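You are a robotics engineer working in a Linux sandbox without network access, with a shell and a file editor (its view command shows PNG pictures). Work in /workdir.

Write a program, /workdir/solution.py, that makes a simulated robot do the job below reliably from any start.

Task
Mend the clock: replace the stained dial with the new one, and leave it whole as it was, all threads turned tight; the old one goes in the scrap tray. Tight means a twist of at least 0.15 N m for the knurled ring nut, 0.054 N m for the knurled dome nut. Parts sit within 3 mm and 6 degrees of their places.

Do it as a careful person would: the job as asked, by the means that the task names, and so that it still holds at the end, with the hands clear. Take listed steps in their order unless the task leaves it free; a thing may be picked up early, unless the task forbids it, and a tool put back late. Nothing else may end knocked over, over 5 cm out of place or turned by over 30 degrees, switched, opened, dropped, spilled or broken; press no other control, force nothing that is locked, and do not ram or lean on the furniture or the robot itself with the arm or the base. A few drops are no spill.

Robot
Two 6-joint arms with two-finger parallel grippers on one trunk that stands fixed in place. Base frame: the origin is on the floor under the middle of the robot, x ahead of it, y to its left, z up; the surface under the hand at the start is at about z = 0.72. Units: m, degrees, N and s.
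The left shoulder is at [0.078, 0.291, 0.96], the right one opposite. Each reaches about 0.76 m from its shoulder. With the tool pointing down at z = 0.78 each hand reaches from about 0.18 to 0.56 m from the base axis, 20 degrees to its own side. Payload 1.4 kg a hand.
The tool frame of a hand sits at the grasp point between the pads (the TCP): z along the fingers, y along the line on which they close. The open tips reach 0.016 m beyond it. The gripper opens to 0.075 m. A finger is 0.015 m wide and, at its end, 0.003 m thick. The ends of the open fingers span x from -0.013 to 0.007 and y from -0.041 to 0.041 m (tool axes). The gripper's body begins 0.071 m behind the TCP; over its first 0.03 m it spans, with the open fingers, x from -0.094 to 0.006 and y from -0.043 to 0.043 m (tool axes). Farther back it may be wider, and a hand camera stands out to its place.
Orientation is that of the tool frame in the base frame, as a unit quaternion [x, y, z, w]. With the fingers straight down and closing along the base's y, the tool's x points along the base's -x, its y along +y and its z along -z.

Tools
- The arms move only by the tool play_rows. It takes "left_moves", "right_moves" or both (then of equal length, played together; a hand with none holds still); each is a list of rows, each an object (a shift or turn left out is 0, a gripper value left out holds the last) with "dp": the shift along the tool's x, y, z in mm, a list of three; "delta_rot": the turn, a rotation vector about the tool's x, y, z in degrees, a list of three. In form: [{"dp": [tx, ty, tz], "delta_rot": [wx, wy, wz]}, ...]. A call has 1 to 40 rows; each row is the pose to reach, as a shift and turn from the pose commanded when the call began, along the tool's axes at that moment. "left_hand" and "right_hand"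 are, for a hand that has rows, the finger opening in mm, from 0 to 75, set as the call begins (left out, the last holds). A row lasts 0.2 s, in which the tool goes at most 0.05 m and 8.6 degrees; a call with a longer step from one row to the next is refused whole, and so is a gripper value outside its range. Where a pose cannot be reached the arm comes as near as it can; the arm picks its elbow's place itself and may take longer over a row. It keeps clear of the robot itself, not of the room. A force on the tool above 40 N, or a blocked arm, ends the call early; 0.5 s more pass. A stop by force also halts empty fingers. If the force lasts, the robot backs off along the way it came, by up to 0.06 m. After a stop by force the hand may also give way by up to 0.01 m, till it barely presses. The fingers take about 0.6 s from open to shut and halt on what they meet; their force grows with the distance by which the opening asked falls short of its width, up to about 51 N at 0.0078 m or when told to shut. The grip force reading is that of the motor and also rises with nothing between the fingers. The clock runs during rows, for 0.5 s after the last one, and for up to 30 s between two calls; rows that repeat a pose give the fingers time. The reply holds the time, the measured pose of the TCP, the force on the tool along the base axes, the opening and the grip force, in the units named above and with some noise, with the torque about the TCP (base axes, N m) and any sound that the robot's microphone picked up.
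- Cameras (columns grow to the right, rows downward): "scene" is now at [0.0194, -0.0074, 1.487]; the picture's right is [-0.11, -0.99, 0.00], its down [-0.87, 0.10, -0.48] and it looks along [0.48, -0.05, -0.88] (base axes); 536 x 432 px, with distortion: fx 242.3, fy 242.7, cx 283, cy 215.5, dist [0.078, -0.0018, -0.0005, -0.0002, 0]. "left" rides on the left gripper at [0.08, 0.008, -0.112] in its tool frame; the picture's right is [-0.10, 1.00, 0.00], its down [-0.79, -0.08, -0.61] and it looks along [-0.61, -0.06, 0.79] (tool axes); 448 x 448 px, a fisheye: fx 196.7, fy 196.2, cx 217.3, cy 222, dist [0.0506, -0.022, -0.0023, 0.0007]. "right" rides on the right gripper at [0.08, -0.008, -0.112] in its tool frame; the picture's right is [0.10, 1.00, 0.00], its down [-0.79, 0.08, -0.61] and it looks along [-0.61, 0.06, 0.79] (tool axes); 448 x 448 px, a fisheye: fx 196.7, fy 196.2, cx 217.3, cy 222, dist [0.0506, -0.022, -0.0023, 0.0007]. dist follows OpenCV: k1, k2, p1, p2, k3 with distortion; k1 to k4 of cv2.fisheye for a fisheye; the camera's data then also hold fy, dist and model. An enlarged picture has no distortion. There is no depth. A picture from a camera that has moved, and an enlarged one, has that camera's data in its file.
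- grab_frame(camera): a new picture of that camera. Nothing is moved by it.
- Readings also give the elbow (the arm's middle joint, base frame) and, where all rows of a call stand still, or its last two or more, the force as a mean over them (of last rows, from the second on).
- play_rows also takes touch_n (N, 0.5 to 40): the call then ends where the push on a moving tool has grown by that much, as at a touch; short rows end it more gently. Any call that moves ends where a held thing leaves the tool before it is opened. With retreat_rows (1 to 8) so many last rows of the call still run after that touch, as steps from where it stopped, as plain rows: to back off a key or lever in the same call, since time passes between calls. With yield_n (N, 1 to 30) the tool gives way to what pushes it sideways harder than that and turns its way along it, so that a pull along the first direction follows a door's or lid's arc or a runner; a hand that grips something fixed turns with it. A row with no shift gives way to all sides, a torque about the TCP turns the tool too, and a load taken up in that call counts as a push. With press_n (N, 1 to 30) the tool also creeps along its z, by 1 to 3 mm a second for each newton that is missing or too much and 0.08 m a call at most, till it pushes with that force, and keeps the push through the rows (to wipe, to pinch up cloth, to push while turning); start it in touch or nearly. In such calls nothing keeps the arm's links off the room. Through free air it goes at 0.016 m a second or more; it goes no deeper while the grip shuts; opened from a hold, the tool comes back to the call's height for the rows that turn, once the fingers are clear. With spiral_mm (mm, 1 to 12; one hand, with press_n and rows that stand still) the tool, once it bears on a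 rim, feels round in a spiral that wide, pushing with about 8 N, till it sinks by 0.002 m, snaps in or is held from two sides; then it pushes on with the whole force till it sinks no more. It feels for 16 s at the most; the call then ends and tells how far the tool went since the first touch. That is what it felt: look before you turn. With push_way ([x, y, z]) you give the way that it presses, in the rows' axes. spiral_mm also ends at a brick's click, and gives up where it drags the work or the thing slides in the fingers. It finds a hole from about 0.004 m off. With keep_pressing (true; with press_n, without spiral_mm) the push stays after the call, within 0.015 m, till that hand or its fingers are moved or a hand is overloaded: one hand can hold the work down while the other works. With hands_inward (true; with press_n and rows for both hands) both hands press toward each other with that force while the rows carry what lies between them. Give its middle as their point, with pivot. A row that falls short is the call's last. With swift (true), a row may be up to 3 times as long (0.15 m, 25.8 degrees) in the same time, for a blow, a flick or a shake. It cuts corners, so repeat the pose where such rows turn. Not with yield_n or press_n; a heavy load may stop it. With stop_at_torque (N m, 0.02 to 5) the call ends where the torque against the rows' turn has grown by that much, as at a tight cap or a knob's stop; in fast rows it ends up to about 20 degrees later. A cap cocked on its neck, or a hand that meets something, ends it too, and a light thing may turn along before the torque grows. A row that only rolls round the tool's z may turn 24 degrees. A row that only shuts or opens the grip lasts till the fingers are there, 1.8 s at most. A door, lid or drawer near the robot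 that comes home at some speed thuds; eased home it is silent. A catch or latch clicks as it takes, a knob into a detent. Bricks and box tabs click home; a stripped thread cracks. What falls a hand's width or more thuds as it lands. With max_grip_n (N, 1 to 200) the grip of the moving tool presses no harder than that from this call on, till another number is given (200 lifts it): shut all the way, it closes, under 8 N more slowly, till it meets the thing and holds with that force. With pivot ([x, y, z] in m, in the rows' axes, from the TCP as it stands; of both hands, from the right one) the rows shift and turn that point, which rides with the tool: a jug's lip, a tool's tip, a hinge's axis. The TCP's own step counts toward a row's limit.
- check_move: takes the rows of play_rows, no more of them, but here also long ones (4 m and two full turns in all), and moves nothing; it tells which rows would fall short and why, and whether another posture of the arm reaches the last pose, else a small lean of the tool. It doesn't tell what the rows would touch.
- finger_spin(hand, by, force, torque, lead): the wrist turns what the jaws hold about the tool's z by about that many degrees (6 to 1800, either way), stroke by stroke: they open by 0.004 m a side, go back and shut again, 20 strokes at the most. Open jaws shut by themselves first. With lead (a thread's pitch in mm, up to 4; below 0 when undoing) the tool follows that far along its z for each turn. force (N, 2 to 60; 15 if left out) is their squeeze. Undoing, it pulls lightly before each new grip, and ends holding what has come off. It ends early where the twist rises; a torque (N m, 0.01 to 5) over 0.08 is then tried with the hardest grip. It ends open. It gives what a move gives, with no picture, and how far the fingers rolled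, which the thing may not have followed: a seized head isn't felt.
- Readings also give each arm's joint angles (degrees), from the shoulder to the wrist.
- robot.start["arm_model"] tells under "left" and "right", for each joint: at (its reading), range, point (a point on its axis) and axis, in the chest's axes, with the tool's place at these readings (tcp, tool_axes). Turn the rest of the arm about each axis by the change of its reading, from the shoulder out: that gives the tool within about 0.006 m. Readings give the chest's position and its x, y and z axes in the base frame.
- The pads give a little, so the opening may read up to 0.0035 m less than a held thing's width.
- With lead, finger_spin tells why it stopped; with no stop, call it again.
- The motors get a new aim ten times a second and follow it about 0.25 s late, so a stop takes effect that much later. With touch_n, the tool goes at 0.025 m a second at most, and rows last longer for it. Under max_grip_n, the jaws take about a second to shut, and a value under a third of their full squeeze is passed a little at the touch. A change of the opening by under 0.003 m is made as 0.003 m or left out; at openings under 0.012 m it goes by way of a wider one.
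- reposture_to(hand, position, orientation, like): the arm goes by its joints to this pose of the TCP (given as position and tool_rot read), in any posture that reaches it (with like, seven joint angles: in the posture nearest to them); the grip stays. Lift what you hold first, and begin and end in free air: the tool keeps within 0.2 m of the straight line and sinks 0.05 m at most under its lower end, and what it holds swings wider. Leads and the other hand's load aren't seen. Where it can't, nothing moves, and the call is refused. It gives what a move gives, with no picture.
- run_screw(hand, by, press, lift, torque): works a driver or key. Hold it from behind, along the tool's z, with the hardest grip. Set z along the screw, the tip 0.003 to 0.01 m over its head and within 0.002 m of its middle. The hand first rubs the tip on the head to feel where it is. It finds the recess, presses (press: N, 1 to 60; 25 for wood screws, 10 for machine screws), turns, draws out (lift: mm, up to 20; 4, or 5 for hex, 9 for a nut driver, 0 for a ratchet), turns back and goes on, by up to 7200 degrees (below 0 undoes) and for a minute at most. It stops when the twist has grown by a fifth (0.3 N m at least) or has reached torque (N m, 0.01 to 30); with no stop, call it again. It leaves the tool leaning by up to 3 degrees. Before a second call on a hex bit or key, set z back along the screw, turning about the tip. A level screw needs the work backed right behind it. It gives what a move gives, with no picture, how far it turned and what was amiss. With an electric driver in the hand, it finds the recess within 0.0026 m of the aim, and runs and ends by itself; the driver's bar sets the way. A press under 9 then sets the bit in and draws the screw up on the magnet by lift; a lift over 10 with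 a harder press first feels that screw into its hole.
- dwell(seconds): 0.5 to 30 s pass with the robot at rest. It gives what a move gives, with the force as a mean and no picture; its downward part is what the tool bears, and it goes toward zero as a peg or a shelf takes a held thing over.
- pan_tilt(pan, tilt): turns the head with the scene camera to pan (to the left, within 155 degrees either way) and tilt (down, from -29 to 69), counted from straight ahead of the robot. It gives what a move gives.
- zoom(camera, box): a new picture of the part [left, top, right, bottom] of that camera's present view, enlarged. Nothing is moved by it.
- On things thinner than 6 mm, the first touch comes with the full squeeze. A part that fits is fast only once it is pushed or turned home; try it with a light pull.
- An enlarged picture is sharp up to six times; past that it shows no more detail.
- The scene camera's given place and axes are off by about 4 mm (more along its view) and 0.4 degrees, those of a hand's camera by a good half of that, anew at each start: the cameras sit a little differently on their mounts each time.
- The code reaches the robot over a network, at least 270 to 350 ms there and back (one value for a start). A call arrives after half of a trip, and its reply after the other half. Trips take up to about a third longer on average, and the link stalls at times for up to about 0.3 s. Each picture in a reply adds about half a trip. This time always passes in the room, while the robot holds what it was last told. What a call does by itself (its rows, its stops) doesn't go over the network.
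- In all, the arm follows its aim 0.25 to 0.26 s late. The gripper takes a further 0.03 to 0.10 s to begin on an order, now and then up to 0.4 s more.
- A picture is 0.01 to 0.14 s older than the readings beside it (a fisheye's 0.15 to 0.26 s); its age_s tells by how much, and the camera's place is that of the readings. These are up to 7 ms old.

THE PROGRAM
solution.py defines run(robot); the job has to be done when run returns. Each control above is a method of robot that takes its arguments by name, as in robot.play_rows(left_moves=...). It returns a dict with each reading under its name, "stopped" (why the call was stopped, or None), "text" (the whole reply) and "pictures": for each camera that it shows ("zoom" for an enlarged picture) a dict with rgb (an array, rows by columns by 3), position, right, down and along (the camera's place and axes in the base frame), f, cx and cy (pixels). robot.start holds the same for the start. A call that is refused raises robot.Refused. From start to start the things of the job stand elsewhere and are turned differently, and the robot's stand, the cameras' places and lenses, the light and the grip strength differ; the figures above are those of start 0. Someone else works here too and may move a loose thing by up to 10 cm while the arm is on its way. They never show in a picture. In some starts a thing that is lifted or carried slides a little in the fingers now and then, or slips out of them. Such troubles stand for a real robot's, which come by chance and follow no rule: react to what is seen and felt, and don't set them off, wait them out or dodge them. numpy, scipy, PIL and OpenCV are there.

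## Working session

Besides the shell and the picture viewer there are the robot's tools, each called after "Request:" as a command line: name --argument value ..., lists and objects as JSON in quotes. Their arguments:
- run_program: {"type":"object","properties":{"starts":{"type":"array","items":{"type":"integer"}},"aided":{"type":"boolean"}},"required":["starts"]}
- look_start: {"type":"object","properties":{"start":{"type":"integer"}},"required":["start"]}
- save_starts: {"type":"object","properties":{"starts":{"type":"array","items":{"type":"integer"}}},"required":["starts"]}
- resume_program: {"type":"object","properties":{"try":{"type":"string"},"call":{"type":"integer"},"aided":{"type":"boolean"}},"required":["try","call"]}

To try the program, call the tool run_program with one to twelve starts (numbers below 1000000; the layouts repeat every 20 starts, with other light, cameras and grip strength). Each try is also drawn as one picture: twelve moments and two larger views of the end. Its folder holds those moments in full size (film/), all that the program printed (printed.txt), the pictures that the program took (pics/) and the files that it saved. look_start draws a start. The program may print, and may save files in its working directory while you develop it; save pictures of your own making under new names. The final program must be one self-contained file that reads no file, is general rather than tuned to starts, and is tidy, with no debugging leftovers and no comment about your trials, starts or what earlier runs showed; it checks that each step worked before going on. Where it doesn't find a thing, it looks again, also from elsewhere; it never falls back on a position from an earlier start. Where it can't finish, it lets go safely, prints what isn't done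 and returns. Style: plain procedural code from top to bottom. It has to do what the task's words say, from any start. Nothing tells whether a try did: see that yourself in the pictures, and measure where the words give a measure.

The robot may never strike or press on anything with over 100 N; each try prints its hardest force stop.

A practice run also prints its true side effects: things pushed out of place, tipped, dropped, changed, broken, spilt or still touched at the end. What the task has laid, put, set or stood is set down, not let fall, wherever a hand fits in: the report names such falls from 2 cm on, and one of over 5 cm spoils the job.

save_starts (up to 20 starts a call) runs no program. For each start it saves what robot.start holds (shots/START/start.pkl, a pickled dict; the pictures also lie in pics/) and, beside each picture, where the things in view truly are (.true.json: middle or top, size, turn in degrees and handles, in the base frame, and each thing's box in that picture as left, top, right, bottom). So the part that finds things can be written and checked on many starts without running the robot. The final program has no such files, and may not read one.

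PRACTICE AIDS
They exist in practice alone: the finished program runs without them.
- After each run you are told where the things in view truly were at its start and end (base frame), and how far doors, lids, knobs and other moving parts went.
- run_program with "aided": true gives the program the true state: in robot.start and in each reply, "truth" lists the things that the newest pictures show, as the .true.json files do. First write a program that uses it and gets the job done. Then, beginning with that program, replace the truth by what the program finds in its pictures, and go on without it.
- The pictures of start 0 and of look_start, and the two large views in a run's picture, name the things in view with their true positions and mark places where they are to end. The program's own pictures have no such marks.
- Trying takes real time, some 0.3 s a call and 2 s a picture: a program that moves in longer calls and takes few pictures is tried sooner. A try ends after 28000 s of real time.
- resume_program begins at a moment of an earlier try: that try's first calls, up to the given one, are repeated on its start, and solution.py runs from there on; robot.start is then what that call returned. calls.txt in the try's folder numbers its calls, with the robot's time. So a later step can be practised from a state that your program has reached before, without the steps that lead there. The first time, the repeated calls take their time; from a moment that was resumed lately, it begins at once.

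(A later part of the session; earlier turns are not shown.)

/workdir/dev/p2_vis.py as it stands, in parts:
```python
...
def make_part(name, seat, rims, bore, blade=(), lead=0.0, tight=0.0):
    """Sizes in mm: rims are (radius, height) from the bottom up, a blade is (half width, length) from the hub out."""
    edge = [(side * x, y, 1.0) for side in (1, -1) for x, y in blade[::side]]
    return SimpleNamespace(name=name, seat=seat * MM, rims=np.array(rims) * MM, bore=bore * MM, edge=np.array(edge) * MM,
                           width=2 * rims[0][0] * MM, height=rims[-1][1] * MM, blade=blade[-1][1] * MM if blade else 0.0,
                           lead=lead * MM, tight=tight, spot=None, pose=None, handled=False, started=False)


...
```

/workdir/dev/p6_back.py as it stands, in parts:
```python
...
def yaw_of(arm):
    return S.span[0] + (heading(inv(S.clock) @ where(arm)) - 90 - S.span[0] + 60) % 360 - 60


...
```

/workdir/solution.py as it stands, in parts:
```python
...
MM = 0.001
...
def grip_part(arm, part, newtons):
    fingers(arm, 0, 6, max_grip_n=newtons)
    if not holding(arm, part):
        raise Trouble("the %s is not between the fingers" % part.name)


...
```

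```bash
        put_on(part, z, last, 1 * MM)
        turn_in(arm, z + flush(S.pitch) - 3 * MM, (last, first))
        before = height(arm)
        dbg('started', part.name)
        move(arm, hold(S.clock, z + flush(S.pitch) + 8 * MM, first), step=3 * MM)
        dbg('tug', before / MM, part.name)
        if height(arm) < before + 5 * MM and holding(arm, part):
            part.started, arm.held = True, None
            move(arm, hold(S.clock, z + flush(S.pitch), first), step=4 * MM)
            return
        rise(arm)
    raise Trouble("the %s does not catch its thread" % part.name)


def tighten(arm, part, z, idle):
    """Turn on in small steps with the hardest grip until the twist is well over what is asked."""
    fingers(arm, 0, 3, max_grip_n=200)
    yaw, firm = yaw_of(arm), 0
    for _ in range(20):
        if yaw - 3 < S.span[0] or not holding(arm, part):
            break
        turn_in(arm, z, (yaw, yaw - 3))
        yaw -= 3
        dbg('tighten', yaw, yaw_of(arm), part.name)
        torque = twisting(arm) - idle
        firm = firm + 1 if torque > 1.3 * part.tight + 0.015 else 0
        if firm > 1 and torque > 1.6 * part.tight + 0.015 or firm > 4:
            return True
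    return False


def screw_home(part):
    """Run a started nut down stroke by stroke and tighten it."""
    arm, (first, last) = S.arm, S.span
    wide, z, idle = part.width + 8 * MM, part.seat + 6 * part.lead, [0.06]
    if height(arm) > ABOVE:
        come_over(last, wide)
    for stroke in range(25):
        z = max(z - part.lead * (last - yaw_of(arm)) / 360, part.seat)
        swing(arm, (z + DEPTH + 5 * MM,), (yaw_of(arm), last), wait=3, gap=wide,
              end=[hold(S.clock, z + DEPTH + up * MM, last) for up in (3, 0)])
        learn_sag(arm, 0.3)
        home(arm, hold(S.clock, z + DEPTH, last), S.clock if stroke % 3 == 0 else None, up=1.5 * MM)
        part.started = False
        grip_part(arm, part, 30)
        part.started = True
        reply = turn_in(arm, z + DEPTH - 1 * MM, (last, first), stop_at_torque=0.03 + 0.3 * part.tight)
        dbg('stroke', stroke, yaw_of(arm), part.name)
        if not reply["stopped"]:
            idle.append(twisting(arm))
        elif tighten(arm, part, z + DEPTH, np.median(idle)):
            dbg('tight', '%.3f' % np.median(idle), part.name)
            release(arm, 10 * MM)
            rise(arm)
            return
    part.started = False
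    raise Trouble("the %s does not get tight" % part.name)


def put_back(part):
    """Take a part from wherever it is now and make it fast on the shaft."""
    if not part.started:
        if part.pose is None:
            take_off(part)
        if not choose_grip(part)[2]:
            shift_part(part)
        fetch(S.arm, part, choose_grip(part)[1])
        (start_thread if part.lead else push_on)(part)
    if part.lead:
        screw_home(part)
    part.spot = None
E
cat > p7_main.py <<'E'


# ---------------------------------------------------------------- the job

def survey():
    """Find the things, share out the work and measure the working hand's camera."""
    stand_back()
    find_clock()
    S.dial = search("new dial", lambda: find_dial(TABLE + PLATE, [S.clock]))
    S.tray = search("scrap tray", find_tray)
    choose_arm()
    for part in S.parts:
        choose_spot(part)
    S.faced = True
    for part in S.parts:
        travel(S.arm, hold(part.spot, 0.09), gap=75 * MM)
        if calibrate_eye(S.arm):
            return
    raise Trouble("the hand's camera does not make out its fingers")


def persist(step, *things):
    """Run a step; after a mishap free the hands, look at the clock anew and take the step up again."""
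    for tries_left in range(5, -1, -1):
        try:
            return step(*things)
        except Trouble as trouble:
            print("Mishap: %s." % trouble)
            say('MISHAP', S.n, trouble)
            for arm in sorted(S.arms.values(), key=gripping, reverse=True):
                let_go(arm)
            if not tries_left:
                raise
            if S.faced:
                stand_back()
                find_clock()


def begin(robot):
    vars(S).update(robot=robot, reply=robot.start, lenses=robot.start["pictures"], heard="", overview=None,
                   arms={hand: make_arm(robot.start, hand) for hand in ("left", "right")},
                   parts=make_parts(), faced=False, reckoning=None)


def list_steps():
    steps = [("find the things", survey)]
    steps += [("take the %s off" % part.name, take_off, part) for part in S.parts]
    steps += [("scrap the stained dial", scrap_dial), ("fit the new dial", fit_dial)]
    steps += [("put the %s back" % part.name, put_back, part) for part in S.parts[::-1]]
    return steps + [("clear the hands", stand_back)]


def run(robot):
    begin(robot)
    steps = list_steps()
    for number, (what, *step) in enumerate(steps):
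        try:
            persist(*step)
        except (Trouble, robot.Refused) as trouble:
            print("Stopped: %s.\nNot done: %s." % (trouble, "; ".join(left[0] for left in steps[number:])))
            with suppress(Trouble, robot.Refused):
                stand_back()
            return
        print("Done: %s." % what)
E
python3 - <<'E'
def sub(path, old, new, count=1):
    s=open(path).read(); assert old in s, (path, old[:60]); open(path,'w').write(s.replace(old,new,count))
sub('p1_core.py','from types import SimpleNamespace\n','from contextlib import suppress\nfrom itertools import product\nfrom types import SimpleNamespace\n')
sub('p3_scene.py','''    for pose, half in ((S.dial, 0.07), (S.clock, 0.08), (S.tray, 0.09)):
        under = np.abs(apply(inv(pose), points)[..., :2]).max(axis=2) < half
        bare[under] = pose is lifted
''','''    for pose, half in ((S.dial, 0.07), (S.clock, 0.08), (S.tray, 0.09)):
        under = np.abs(apply(inv(pose), points)[..., :2]).max(axis=2) < half
        bare[under] = pose is lifted and pose is S.dial
''')
sub('p5_dial.py','if detour < cost - 0.5:','if detour < cost:')
s=open('dev_hooks.py').read()
i=s.index('def begin(robot)'); j=s.index('def snap(')
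s=s[:i]+s[j:]
s=s.replace("'overview','first')","'overview','first','dummy')")
open('dev_hooks.py','w').write(s)
s=open('e_common.py').read()
s=s[:s.index('def setup(')]
open('e_common.py','w').write(s)
E
cat > full.py <<'E'
def extra(number):
    pass
def main(robot):
    if 'CK' in globals():
        restore(robot,CK); first=S.number
    else:
        begin(robot); S.n=0; first=0; LOG.append(('start',{},robot.start,snapshot(),[]))
    for number,(what,*step) in list(enumerate(list_steps()))[first:]:
        S.number=number; S.what=step[1].name if len(step)>1 else 'new dial'
        checkpoint(str(number)); say('##',what)
        try: persist(*step)
        except Trouble as t:
            print('STOP',what,t); return
        if number==0: print(S.arm.name,S.pitch,S.span)
        extra(number)
    print('ALL DONE')
E
cat > x1.py <<'E'
def extra(number):
    if number in (0,4):
        stand_back(); take_overview()
        for p in S.parts:
            f=find_part(p); say('FIND',number,p.name,None if f is None else (f[:2,3].round(3),round(heading(f))),None if p.pose is None else (p.pose[:2,3].round(3),round(heading(p.pose))))
E
cat full.py x1.py > tmp.py; ./mk.sh tmp.py; python3 -m pyflakes ../solution.py 2>&1 | head; cat t_plan.py | head -30
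```

```text
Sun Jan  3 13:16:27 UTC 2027
python3.13: No module named pyflakes
import sys,time; sys.path.insert(0,'/workdir/dev')
from off import *
from lay import LAY
for k in map(int,sys.argv[1:]):
    st=pickle.load(open(f'/workdir/shots/{k}/start.pkl','rb'))
    S.arms={h:make_arm(st,h) for h in ('left','right')}; S.parts=make_parts()
    cx,cy,cyaw,dx,dy,dyaw=LAY[k]
    S.clock=level(cx,cy,.753,cyaw); S.dial=level(dx,dy,.723,dyaw); S.tray=S.clock@level(.26,.07,-.029)
    t=time.time(); choose_arm()
    f=lambda c:(round(c[0],1),c[1] and c[1].name,c[2] is not None and round(np.degrees(np.arccos(-c[2][2,2]))))
    print(k,S.arm.name,S.pitch,S.span,'scrap',f(best_carry(S.clock,[S.tray@level(0,0,PLATE,y) for y in (0,90,180,270)])),'new',f(best_carry(S.dial,[S.clock])),'%.1fs'%(time.time()-t))
```

```bash
cd /workdir/dev; python3 - <<'E'
def sub(path, old, new, count=1):
    s=open(path).read(); assert old in s, (path, old[:60]); open(path,'w').write(s.replace(old,new,count))
p='p6_back.py'
sub(p,"part.started, arm.held = True, None","part.threaded, arm.held = z, None")
sub(p,"wide, z, idle = part.width + 8 * MM, part.seat + 6 * part.lead, [0.06]","wide, idle = part.width + 8 * MM, [0.06]")
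sub(p,"z = max(z - part.lead * (last - yaw_of(arm)) / 360, part.seat)","z = max(part.threaded - part.lead * (last - yaw_of(arm)) / 360, part.seat)")
sub(p,"        part.started = False\n        grip_part(arm, part, 30)\n        part.started = True\n","        part.threaded = None\n        grip_part(arm, part, 30)\n        part.threaded = z\n")
sub(p,"    part.started = False\n    raise","    part.threaded = None\n    raise")
sub(p,"if not part.started:","if part.threaded is None:")
sub('p2_vis.py',"started=False","threaded=None")
E
cat > /workdir/dev/lint.py <<'E'
import ast,sys,builtins
src=open(sys.argv[1]).read(); t=ast.parse(src)
defined=set(dir(builtins))
for n in ast.walk(t):
    if isinstance(n,(ast.FunctionDef,ast.ClassDef)): defined.add(n.name)
    if isinstance(n,ast.Name) and isinstance(n.ctx,ast.Store): defined.add(n.id)
    if isinstance(n,ast.arg): defined.add(n.arg)
    if isinstance(n,ast.alias): defined.add((n.asname or n.name).split('.')[0])
    if isinstance(n,ast.ExceptHandler) and n.name: defined.add(n.name)
used={n.id for n in ast.walk(t) if isinstance(n,ast.Name) and isinstance(n.ctx,ast.Load)}
print('undefined',used-defined)
top={n.name for n in t.body if isinstance(n,ast.FunctionDef)}|{x.id for n in t.body if isinstance(n,ast.Assign) for x in n.targets if isinstance(x,ast.Name)}
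print('unused',top-used)
E
cat full.py x1.py > tmp.py; ./mk.sh tmp.py; python3 lint.py ../solution.py; cat lay.py | head -30
```

```text
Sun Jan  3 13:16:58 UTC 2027
undefined {'CK'}
unused {'run', 'st', 'snap', 'truth'}
LAY={0:(.481,.028,-135,.619,.126,-58),1:(.42,-.04,-90,.557,.153,165),2:(.42,-.09,-90,.442,.132,98),3:(.47,.06,-90,.397,.371,-177),4:(.32,-.09,-90,.275,.202,134),5:(.32,-.09,-90,.357,.1,129),6:(.37,-.14,-90,.351,.104,-52),7:(.42,-.04,-90,.445,.212,-76),8:(.42,-.04,-90,.533,.198,11),9:(.42,-.04,-90,.434,.178,-106),10:(.481,.028,-135,.602,.169,18),11:(.42,-.04,-90,.441,.205,166),12:(.42,-.04,-90,.578,.222,133),13:(.42,-.04,-90,.459,.29,125),14:(.47,-.14,-90,.615,.016,-5),15:(.42,-.04,-90,.518,.187,176),16:(.37,-.09,-90,.425,.152,112),17:(.47,.06,-90,.553,.216,87),18:(.47,-.04,-90,.375,.163,-31),19:(.32,-.14,-90,.38,.078,-151)}
```

Request:
run_program --starts '[0,2,3,5,10,14,16,19]' --aided true

```text
start 0: the program ran to its end; ended at 1447 s after 613 calls; force stops 1, the hardest at 40 N; side effects: none; picture: runs/026_start0/film.png
truly, at the start (base frame, m): new dial middle [0.619, 0.126, 0.727], turned -58.0 degrees; knurled ring nut middle [0.481, 0.028, 0.757], turned -135.0 degrees; minute hand middle [0.494, 0.015, 0.774], turned -135.0 degrees; stained dial middle [0.481, 0.028, 0.757], turned -135.0 degrees; scrap tray top [0.346, -0.205, 0.724], turned -135.0 degrees; scrap tray middle [0.346, -0.205, 0.734], turned -135.0 degrees; onyx clock case middle [0.477, 0.032, 0.752], turned -135.0 degrees; round gem middle [0.148, -0.304, 0.726], turned -135.0 degrees; square gem middle [0.148, -0.403, 0.726], turned -155.0 degrees
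truly, at the end (base frame, m): new dial middle [0.483, 0.028, 0.757], turned -135.0 degrees; knurled ring nut middle [0.482, 0.028, 0.757], turned 65.0 degrees; hour hand middle [0.491, 0.02, 0.765], turned -134.0 degrees; minute hand middle [0.496, 0.015, 0.774], turned -135.0 degrees; knurled dome nut middle [0.482, 0.028, 0.784], turned 57.0 degrees; stained dial middle [0.357, -0.21, 0.731], turned 135.0 degrees; scrap tray top [0.346, -0.205, 0.724], turned -135.0 degrees; square gem middle [0.148, -0.403, 0.726], turned -155.0 degrees; round gem middle [0.148, -0.304, 0.726], turned -135.0 degrees; scrap tray middle [0.346, -0.205, 0.734], turned -135.0 degrees; necklace setting block middle [-0.043, -0.495, 0.736], turned -135.0 degrees; leaflet middle [0.204, -0.742, 0.853], turned -135.0 degrees
left 8 (-90, 120)
Mishap: stopped in row 1 (right hand): the force on the tool passed its limit at 40 N (the readings are from after the stop); the commanded pose is now the measured one.
ALL DONE

start 2: the program ran to its end; ended at 1364 s after 604 calls; force stops 0; side effects: none; picture: runs/026_start2/film.png
truly, at the start (base frame, m): new dial middle [0.442, 0.132, 0.727], turned 98.0 degrees; knurled ring nut middle [0.42, -0.09, 0.757], turned -90.0 degrees; hour hand middle [0.432, -0.09, 0.765], turned -90.0 degrees; minute hand middle [0.439, -0.09, 0.774], turned -90.0 degrees; knurled dome nut middle [0.42, -0.09, 0.784], turned -90.0 degrees; stained dial middle [0.42, -0.09, 0.757], turned -90.0 degrees; scrap tray top [0.49, -0.35, 0.724], turned -90.0 degrees; onyx clock case middle [0.414, -0.09, 0.752], turned -90.0 degrees; scrap tray middle [0.49, -0.35, 0.734], turned -90.0 degrees; rose attar vial middle [0.41, 0.395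, 0.75], turned -78.0 degrees; leaflet middle [0.691, 0.013, 0.853], turned -85.0 degrees; round gem middle [0.42, -0.56, 0.726], turned -90.0 degrees; khus attar vial middle [0.36, 0.475, 0.75], turned -55.0 degrees
truly, at the end (base frame, m): new dial middle [0.421, -0.091, 0.757], turned -90.0 degrees; knurled ring nut middle [0.42, -0.09, 0.757], turned -64.0 degrees; hour hand middle [0.432, -0.091, 0.765], turned -92.0 degrees; minute hand middle [0.44, -0.09, 0.774], turned -90.0 degrees; knurled dome nut middle [0.42, -0.09, 0.784], turned -54.0 degrees; stained dial middle [0.488, -0.333, 0.731], turned 90.0 degrees; scrap tray top [0.49, -0.35, 0.724], turned -90.0 degrees; khus attar vial middle [0.36, 0.475, 0.75], turned -55.0 degrees; rose attar vial middle [0.41, 0.395, 0.75], turned -78.0 degrees; round gem middle [0.42, -0.56, 0.726], turned -90.0 degrees; scrap tray middle [0.49, -0.35, 0.734], turned -90.0 degrees; jasmine attar vial middle [0.49, 0.475, 0.75], turned -110.0 degrees; drop gem middle [0.348, -0.629, 0.726], turned 60.0 degrees; small round gem middle [0.42, -0.63, 0.726], turned -90.0 degrees; attar gift stand middle [0.44, 0.655, 0.732], turned -90.0 degrees; square gem middle [0.49, -0.63, 0.726], turned -110.0 degrees
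right 0 (-78, 138)
ALL DONE

start 3: the program ran to its end; ended at 1815 s after 1083 calls; force stops 0; side effects: none; picture: runs/026_start3/film.png
truly, at the start (base frame, m): new dial middle [0.397, 0.371, 0.727], turned -177.0 degrees; knurled ring nut middle [0.47, 0.06, 0.757], turned -90.0 degrees; knurled dome nut middle [0.47, 0.06, 0.784], turned -90.0 degrees; stained dial middle [0.47, 0.06, 0.757], turned -90.0 degrees; scrap tray top [0.54, -0.2, 0.724], turned -90.0 degrees; onyx clock case middle [0.464, 0.06, 0.752], turned -90.0 degrees; scrap tray middle [0.54, -0.2, 0.734], turned -90.0 degrees; round gem middle [0.47, -0.41, 0.726], turned -90.0 degrees; rose attar vial middle [0.46, 0.545, 0.75], turned -78.0 degrees; drop gem middle [0.398, -0.479, 0.726], turned 60.0 degrees
truly, at the end (base frame, m): new dial middle [0.47, 0.059, 0.757], turned -90.0 degrees; knurled ring nut middle [0.469, 0.059, 0.757], turned 150.0 degrees; hour hand middle [0.481, 0.059, 0.765], turned -92.0 degrees; minute hand middle [0.488, 0.059, 0.774], turned -91.0 degrees; knurled dome nut middle [0.426, 0.021, 0.759], turned 87.0 degrees; stained dial middle [0.537, -0.197, 0.731], turned -180.0 degrees; scrap tray top [0.54, -0.2, 0.724], turned -90.0 degrees; onyx clock case middle [0.463, 0.059, 0.752], turned -90.0 degrees; drop gem middle [0.398, -0.479, 0.726], turned 60.0 degrees; round gem middle [0.47, -0.41, 0.726], turned -90.0 degrees; scrap tray middle [0.54, -0.2, 0.734], turned -90.0 degrees; small round gem middle [0.47, -0.48, 0.726], turned -90.0 degrees; square gem middle [0.54, -0.48, 0.726], turned -110.0 degrees; leaflet middle [0.826, 0.133, 0.853], turned -91.0 degrees; necklace setting block middle [0.47, -0.68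, 0.736], turned -90.0 degrees
left 0 (-138, 78)
Mishap: the hole does not find the shaft.
Mishap: the dome nut is not between the fingers.
Mishap: the dome nut is not between the fingers.
Mishap: the dome nut is not between the fingers.
Mishap: the dome nut is not between the fingers.
Mishap: the dome nut is not between the fingers.
Mishap: the dome nut is not between the fingers.
STOP put the dome nut back the dome nut is not between the fingers

start 5: the program ran to its end; ended at 1436 s after 619 calls; force stops 1, the hardest at 48 N; side effects: none; picture: runs/026_start5/film.png
truly, at the start (base frame, m): new dial middle [0.357, 0.1, 0.727], turned 129.0 degrees; knurled ring nut middle [0.32, -0.09, 0.757], turned -90.0 degrees; hour hand middle [0.332, -0.09, 0.765], turned -90.0 degrees; minute hand middle [0.339, -0.09, 0.774], turned -90.0 degrees; knurled dome nut middle [0.32, -0.09, 0.784], turned -90.0 degrees; stained dial middle [0.32, -0.09, 0.757], turned -90.0 degrees; scrap tray top [0.39, -0.35, 0.724], turned -90.0 degrees; onyx clock case middle [0.314, -0.09, 0.752], turned -90.0 degrees; scrap tray middle [0.39, -0.35, 0.734], turned -90.0 degrees; leaflet middle [0.628, -0.188, 0.853], turned -87.0 degrees; round gem middle [0.32, -0.56, 0.726], turned -90.0 degrees; rose attar vial middle [0.31, 0.395, 0.75], turned -78.0 degrees; small round gem middle [0.32, -0.63, 0.726], turned -90.0 degrees; drop gem middle [0.248, -0.629, 0.726], turned 60.0 degrees; square gem middle [0.39, -0.63, 0.726], turned -110.0 degrees
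truly, at the end (base frame, m): new dial middle [0.319, -0.093, 0.757], turned -91.0 degrees; knurled ring nut middle [0.318, -0.093, 0.757], turned 13.0 degrees; hour hand middle [0.33, -0.093, 0.765], turned -91.0 degrees; minute hand middle [0.338, -0.093, 0.774], turned -90.0 degrees; knurled dome nut middle [0.318, -0.093, 0.784], turned 10.0 degrees; stained dial middle [0.4, -0.341, 0.731], turned 180.0 degrees; scrap tray top [0.39, -0.35, 0.724], turned -90.0 degrees; rose attar vial middle [0.31, 0.395, 0.75], turned -78.0 degrees; khus attar vial middle [0.26, 0.475, 0.75], turned -55.0 degrees; jasmine attar vial middle [0.39, 0.475, 0.75], turned -110.0 degrees; scrap tray middle [0.39, -0.35, 0.734], turned -90.0 degrees; round gem middle [0.32, -0.56, 0.726], turned -90.0 degrees; drop gem middle [0.248, -0.629, 0.726], turned 60.0 degrees; small round gem middle [0.32, -0.63, 0.726], turned -90.0 degrees; attar gift stand middle [0.34, 0.655, 0.732], turned -90.0 degrees; square gem middle [0.39, -0.63, 0.726], turned -110.0 degrees
right 0 (-72, 150)
Mishap: stopped in row 1 (right hand): the force on the tool passed its limit at 48 N (the readings are from after the stop); the commanded pose is now the measured one.
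Mishap: there is no room to lay the hour hand down.
Mishap: the hour hand is not where it was.
Mishap: the hour hand is not where it was.
Mishap: the hour hand is not where it was.
Mishap: the hole does not find the shaft.
ALL DONE

start 10: the program ran to its end; ended at 1685 s after 734 calls; force stops 0; side effects: none; picture: runs/026_start10/film.png
truly, at the start (base frame, m): new dial middle [0.602, 0.169, 0.727], turned 18.0 degrees; stained dial middle [0.481, 0.028, 0.757], turned -135.0 degrees; scrap tray top [0.346, -0.205, 0.724], turned -135.0 degrees; onyx clock case middle [0.477, 0.032, 0.752], turned -135.0 degrees; scrap tray middle [0.346, -0.205, 0.734], turned -135.0 degrees; round gem middle [0.148, -0.304, 0.726], turned -135.0 degrees; square gem middle [0.148, -0.403, 0.726], turned -155.0 degrees
truly, at the end (base frame, m): new dial middle [0.48, 0.03, 0.757], turned -135.0 degrees; knurled ring nut middle [0.48, 0.03, 0.757], turned -91.0 degrees; hour hand middle [0.488, 0.022, 0.765], turned -135.0 degrees; minute hand middle [0.494, 0.016, 0.774], turned -135.0 degrees; knurled dome nut middle [0.48, 0.03, 0.784], turned -92.0 degrees; stained dial middle [0.359, -0.209, 0.731], turned 135.0 degrees; scrap tray top [0.346, -0.205, 0.724], turned -135.0 degrees; square gem middle [0.148, -0.403, 0.726], turned -155.0 degrees; round gem middle [0.148, -0.304, 0.726], turned -135.0 degrees; scrap tray middle [0.346, -0.205, 0.734], turned -135.0 degrees; necklace setting block middle [-0.043, -0.495, 0.736], turned -135.0 degrees; leaflet middle [0.204, -0.742, 0.853], turned -135.0 degrees; leaflet middle [0.658, -0.258, 0.853], turned -146.0 degrees
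left 8 (-96, 120)
Mishap: the hole does not find the shaft.
Mishap: the minute hand is not where it was.
ALL DONE

start 14: the program ran to its end; ended at 1379 s after 605 calls; force stops 0; side effects: none; picture: runs/026_start14/film.png
truly, at the start (base frame, m): new dial middle [0.615, 0.016, 0.727], turned -5.0 degrees; knurled ring nut middle [0.47, -0.14, 0.757], turned -90.0 degrees; stained dial middle [0.47, -0.14, 0.757], turned -90.0 degrees; scrap tray top [0.54, -0.4, 0.724], turned -90.0 degrees; onyx clock case middle [0.464, -0.14, 0.752], turned -90.0 degrees; scrap tray middle [0.54, -0.4, 0.734], turned -90.0 degrees; rose attar vial middle [0.46, 0.345, 0.75], turned -78.0 degrees; round gem middle [0.47, -0.61, 0.726], turned -90.0 degrees
truly, at the end (base frame, m): new dial middle [0.469, -0.141, 0.757], turned -90.0 degrees; knurled ring nut middle [0.469, -0.141, 0.757], turned -5.0 degrees; hour hand middle [0.48, -0.141, 0.765], turned -91.0 degrees; minute hand middle [0.488, -0.14, 0.774], turned -89.0 degrees; knurled dome nut middle [0.469, -0.141, 0.784], turned -6.0 degrees; stained dial middle [0.547, -0.398, 0.731], turned -90.0 degrees; scrap tray top [0.54, -0.4, 0.724], turned -90.0 degrees; khus attar vial middle [0.41, 0.425, 0.75], turned -55.0 degrees; rose attar vial middle [0.46, 0.345, 0.75], turned -78.0 degrees; jasmine attar vial middle [0.54, 0.425, 0.75], turned -110.0 degrees; scrap tray middle [0.54, -0.4, 0.734], turned -90.0 degrees; attar gift stand middle [0.49, 0.605, 0.732], turned -90.0 degrees; round gem middle [0.47, -0.61, 0.726], turned -90.0 degrees; drop gem middle [0.398, -0.679, 0.726], turned 60.0 degrees; onyx clock case middle [0.463, -0.141, 0.752], turned -90.0 degrees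; small round gem middle [0.47, -0.68, 0.726], turned -90.0 degrees
right 0 (-90, 132)
ALL DONE

start 16: the program ran to its end; ended at 1410 s after 597 calls; force stops 0; side effects: none; picture: runs/026_start16/film.png
truly, at the start (base frame, m): new dial middle [0.425, 0.152, 0.727], turned 112.0 degrees; knurled ring nut middle [0.37, -0.09, 0.757], turned -90.0 degrees; hour hand middle [0.382, -0.09, 0.765], turned -90.0 degrees; minute hand middle [0.389, -0.09, 0.774], turned -90.0 degrees; knurled dome nut middle [0.37, -0.09, 0.784], turned -90.0 degrees; stained dial middle [0.37, -0.09, 0.757], turned -90.0 degrees; scrap tray top [0.44, -0.35, 0.724], turned -90.0 degrees; onyx clock case middle [0.364, -0.09, 0.752], turned -90.0 degrees; scrap tray middle [0.44, -0.35, 0.734], turned -90.0 degrees; leaflet middle [0.65, 0.008, 0.853], turned -98.0 degrees; rose attar vial middle [0.36, 0.395, 0.75], turned -78.0 degrees; round gem middle [0.37, -0.56, 0.726], turned -90.0 degrees
truly, at the end (base frame, m): new dial middle [0.369, -0.092, 0.757], turned -91.0 degrees; knurled ring nut middle [0.369, -0.093, 0.757], turned -66.0 degrees; hour hand middle [0.38, -0.093, 0.765], turned -90.0 degrees; minute hand middle [0.388, -0.093, 0.774], turned -90.0 degrees; knurled dome nut middle [0.369, -0.093, 0.784], turned 7.0 degrees; stained dial middle [0.451, -0.349, 0.731], turned 90.0 degrees; scrap tray top [0.44, -0.35, 0.724], turned -90.0 degrees; khus attar vial middle [0.31, 0.475, 0.75], turned -55.0 degrees; rose attar vial middle [0.36, 0.395, 0.75], turned -78.0 degrees; jasmine attar vial middle [0.44, 0.475, 0.75], turned -110.0 degrees; scrap tray middle [0.44, -0.35, 0.734], turned -90.0 degrees; round gem middle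 [0.37, -0.56, 0.726], turned -90.0 degrees; drop gem middle [0.298, -0.629, 0.726], turned 60.0 degrees; small round gem middle [0.37, -0.63, 0.726], turned -90.0 degrees; attar gift stand middle [0.39, 0.655, 0.732], turned -90.0 degrees; square gem middle [0.44, -0.63, 0.726], turned -110.0 degrees
right 0 (-78, 144)
Mishap: the hole does not find the shaft.
ALL DONE

start 19: the program ran to its end; ended at 1563 s after 689 calls; force stops 0; side effects: none; picture: runs/026_start19/film.png
truly, at the start (base frame, m): new dial middle [0.38, 0.078, 0.727], turned -151.0 degrees; knurled ring nut middle [0.32, -0.14, 0.757], turned -90.0 degrees; hour hand middle [0.332, -0.14, 0.765], turned -90.0 degrees; minute hand middle [0.339, -0.14, 0.774], turned -90.0 degrees; knurled dome nut middle [0.32, -0.14, 0.784], turned -90.0 degrees; stained dial middle [0.32, -0.14, 0.757], turned -90.0 degrees; scrap tray top [0.39, -0.4, 0.724], turned -90.0 degrees; onyx clock case middle [0.314, -0.14, 0.752], turned -90.0 degrees; scrap tray middle [0.39, -0.4, 0.734], turned -90.0 degrees; round gem middle [0.32, -0.61, 0.726], turned -90.0 degrees; rose attar vial middle [0.31, 0.345, 0.75], turned -78.0 degrees; leaflet middle [0.661, -0.154, 0.853], turned -96.0 degrees
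truly, at the end (base frame, m): new dial middle [0.317, -0.144, 0.757], turned -90.0 degrees; knurled ring nut middle [0.318, -0.144, 0.757], turned 10.0 degrees; hour hand middle [0.329, -0.144, 0.765], turned -89.0 degrees; minute hand middle [0.337, -0.144, 0.774], turned -90.0 degrees; knurled dome nut middle [0.318, -0.144, 0.784], turned 6.0 degrees; stained dial middle [0.4, -0.403, 0.731], turned 0.0 degrees; scrap tray top [0.39, -0.4, 0.724], turned -90.0 degrees; khus attar vial middle [0.26, 0.425, 0.75], turned -55.0 degrees; rose attar vial middle [0.31, 0.345, 0.75], turned -78.0 degrees; jasmine attar vial middle [0.39, 0.425, 0.75], turned -110.0 degrees; scrap tray middle [0.39, -0.4, 0.734], turned -90.0 degrees; round gem middle [0.32, -0.61, 0.726], turned -90.0 degrees; attar gift stand middle [0.34, 0.605, 0.732], turned -90.0 degrees; onyx clock case middle [0.312, -0.144, 0.752], turned -90.0 degrees; drop gem middle [0.248, -0.679, 0.726], turned 60.0 degrees; small round gem middle [0.32, -0.68, 0.726], turned -90.0 degrees
right 0 (-78, 144)
Mishap: the hole does not find the shaft.
Mishap: the hole does not find the shaft.
Mishap: the dome nut does not sit right in the fingers.
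ALL DONE
```

```bash
cd /workdir; for s in 0 5; do echo "== $s"; grep -n -B7 -A3 "MISHAP.*force" runs/026_start$s/dbg.txt | cut -c1-210; done; echo; grep -h "heard" runs/026_start*/dbg.txt | sed 's/.*heard/heard/' | sort | uniq -c
```

```text
== 0
150-   look n243 [0.09 3.41 0.95] [ 0.09  0.09 -0.42]
151-   look n245 [ 0.53 -0.05 -1.08] [ 0.04 -0.12 -0.  ]
152-dial gripped n246 t522 [54.5  0.4 -1.5] tilt [0.1 0.1] gap 3.1 F [-1.8, -1.4, 0.8] T 0.02 lag6 0.1 [0.482, 0.028] yaw -136.0 tilt 0 z 0.75 [0.619, 0.126] yaw -58.0 tilt 0 z 0.72
153-dial up n248 t526 [55.3  0.2 40.7] tilt [0.8 0. ] gap 3.1 F [-1.0, -2.1, -2.0] T 0.00 lag6 0.2 [0.481, 0.027] yaw -136.0 tilt 1 z 0.789 [0.619, 0.126] yaw -58.0 tilt 0 z 0.72 [0.477, 0.032] yaw -135.0 tilt 
154-   held n249 [-1.5 -0.2  1.4 -0.1  0.  -0.4]
155-down n254 t537 [259.8  21.  -27.4] tilt [ 0.4 -0.1] gap 3.1 F [-2.1, -0.4, 9.8] T 0.01 lag6 0.3
156-   [255 play_rows] ['stops so far: 1, the hardest at 40 N', 'stopped in row 1 (right hand): the force on the tool passed its limit at 40 N (the readings are from after the stop); the commanded pose is now t
157:MISHAP 255 stopped in row 1 (right hand): the force on the tool passed its limit at 40 N (the readings are from after the stop); the commanded pose is now the measured one
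158-   [256 play_rows] ['stops so far: 1, the hardest at 40 N']
159-   [257 play_rows] ['stops so far: 1, the hardest at 40 N']
160-   [258 play_rows] ['stops so far: 1, the hardest at 40 N']
== 5
81-pull n134 t272 [ 0.3 -0.7 10.9] tilt [ 0.3 -0.1] gap 14.7 F [-0.7, 0.2, -14.5] T 0.02 lag6 0.3 20 9.2 [0.314, -0.09] yaw -90.0 tilt 0 z 0.72
82-pull n135 t273 [ 0.6 -0.4 11.1] tilt [ 0.3 -0.1] gap 14.7 F [0.1, -0.4, -15.0] T 0.03 lag6 0.3 24 9.2 [0.314, -0.09] yaw -90.0 tilt 0 z 0.72
83-   [136 play_rows] ['heard: pop']
84-pull n136 t274 [-4.5  7.4 44.6] tilt [-0.8  1.6] gap 14.7 F [0.4, -0.3, -1.0] T 0.03 lag6 0.3 28 9.2 [0.314, -0.09] yaw -90.0 tilt 0 z 0.72
85-holder n136 t274 [-28.4  -1.1  -4.9] tilt [41.  -0.3] gap 0.0 F [0.9, -0.3, 21.8] T 0.11 lag6 -4.4 [0.314, -0.09] yaw -90.0 tilt 0 z 0.72
86-down n144 t301 [190.  -65.8 -33.9] tilt [ 0.3 -0.1] gap 14.7 F [-3.1, 2.3, 19.1] T 0.04 lag6 -0.1
87-   [145 play_rows] ['stops so far: 1, the hardest at 48 N', 'stopped in row 1 (right hand): the force on the tool passed its limit at 48 N (the readings are from after the stop); the commanded pose is now th
88:MISHAP 145 stopped in row 1 (right hand): the force on the tool passed its limit at 48 N (the readings are from after the stop); the commanded pose is now the measured one
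89-   [146 play_rows] ['stops so far: 1, the hardest at 48 N']
90-   [147 play_rows] ['stops so far: 1, the hardest at 48 N']
91-   [148 play_rows] ['stops so far: 1, the hardest at 48 N']

     16 heard: pop']
      2 heard: snap', 'stops so far: 1, the hardest at 40 N']
      2 heard: snap', 'stops so far: 1, the hardest at 48 N']
     12 heard: snap']
```

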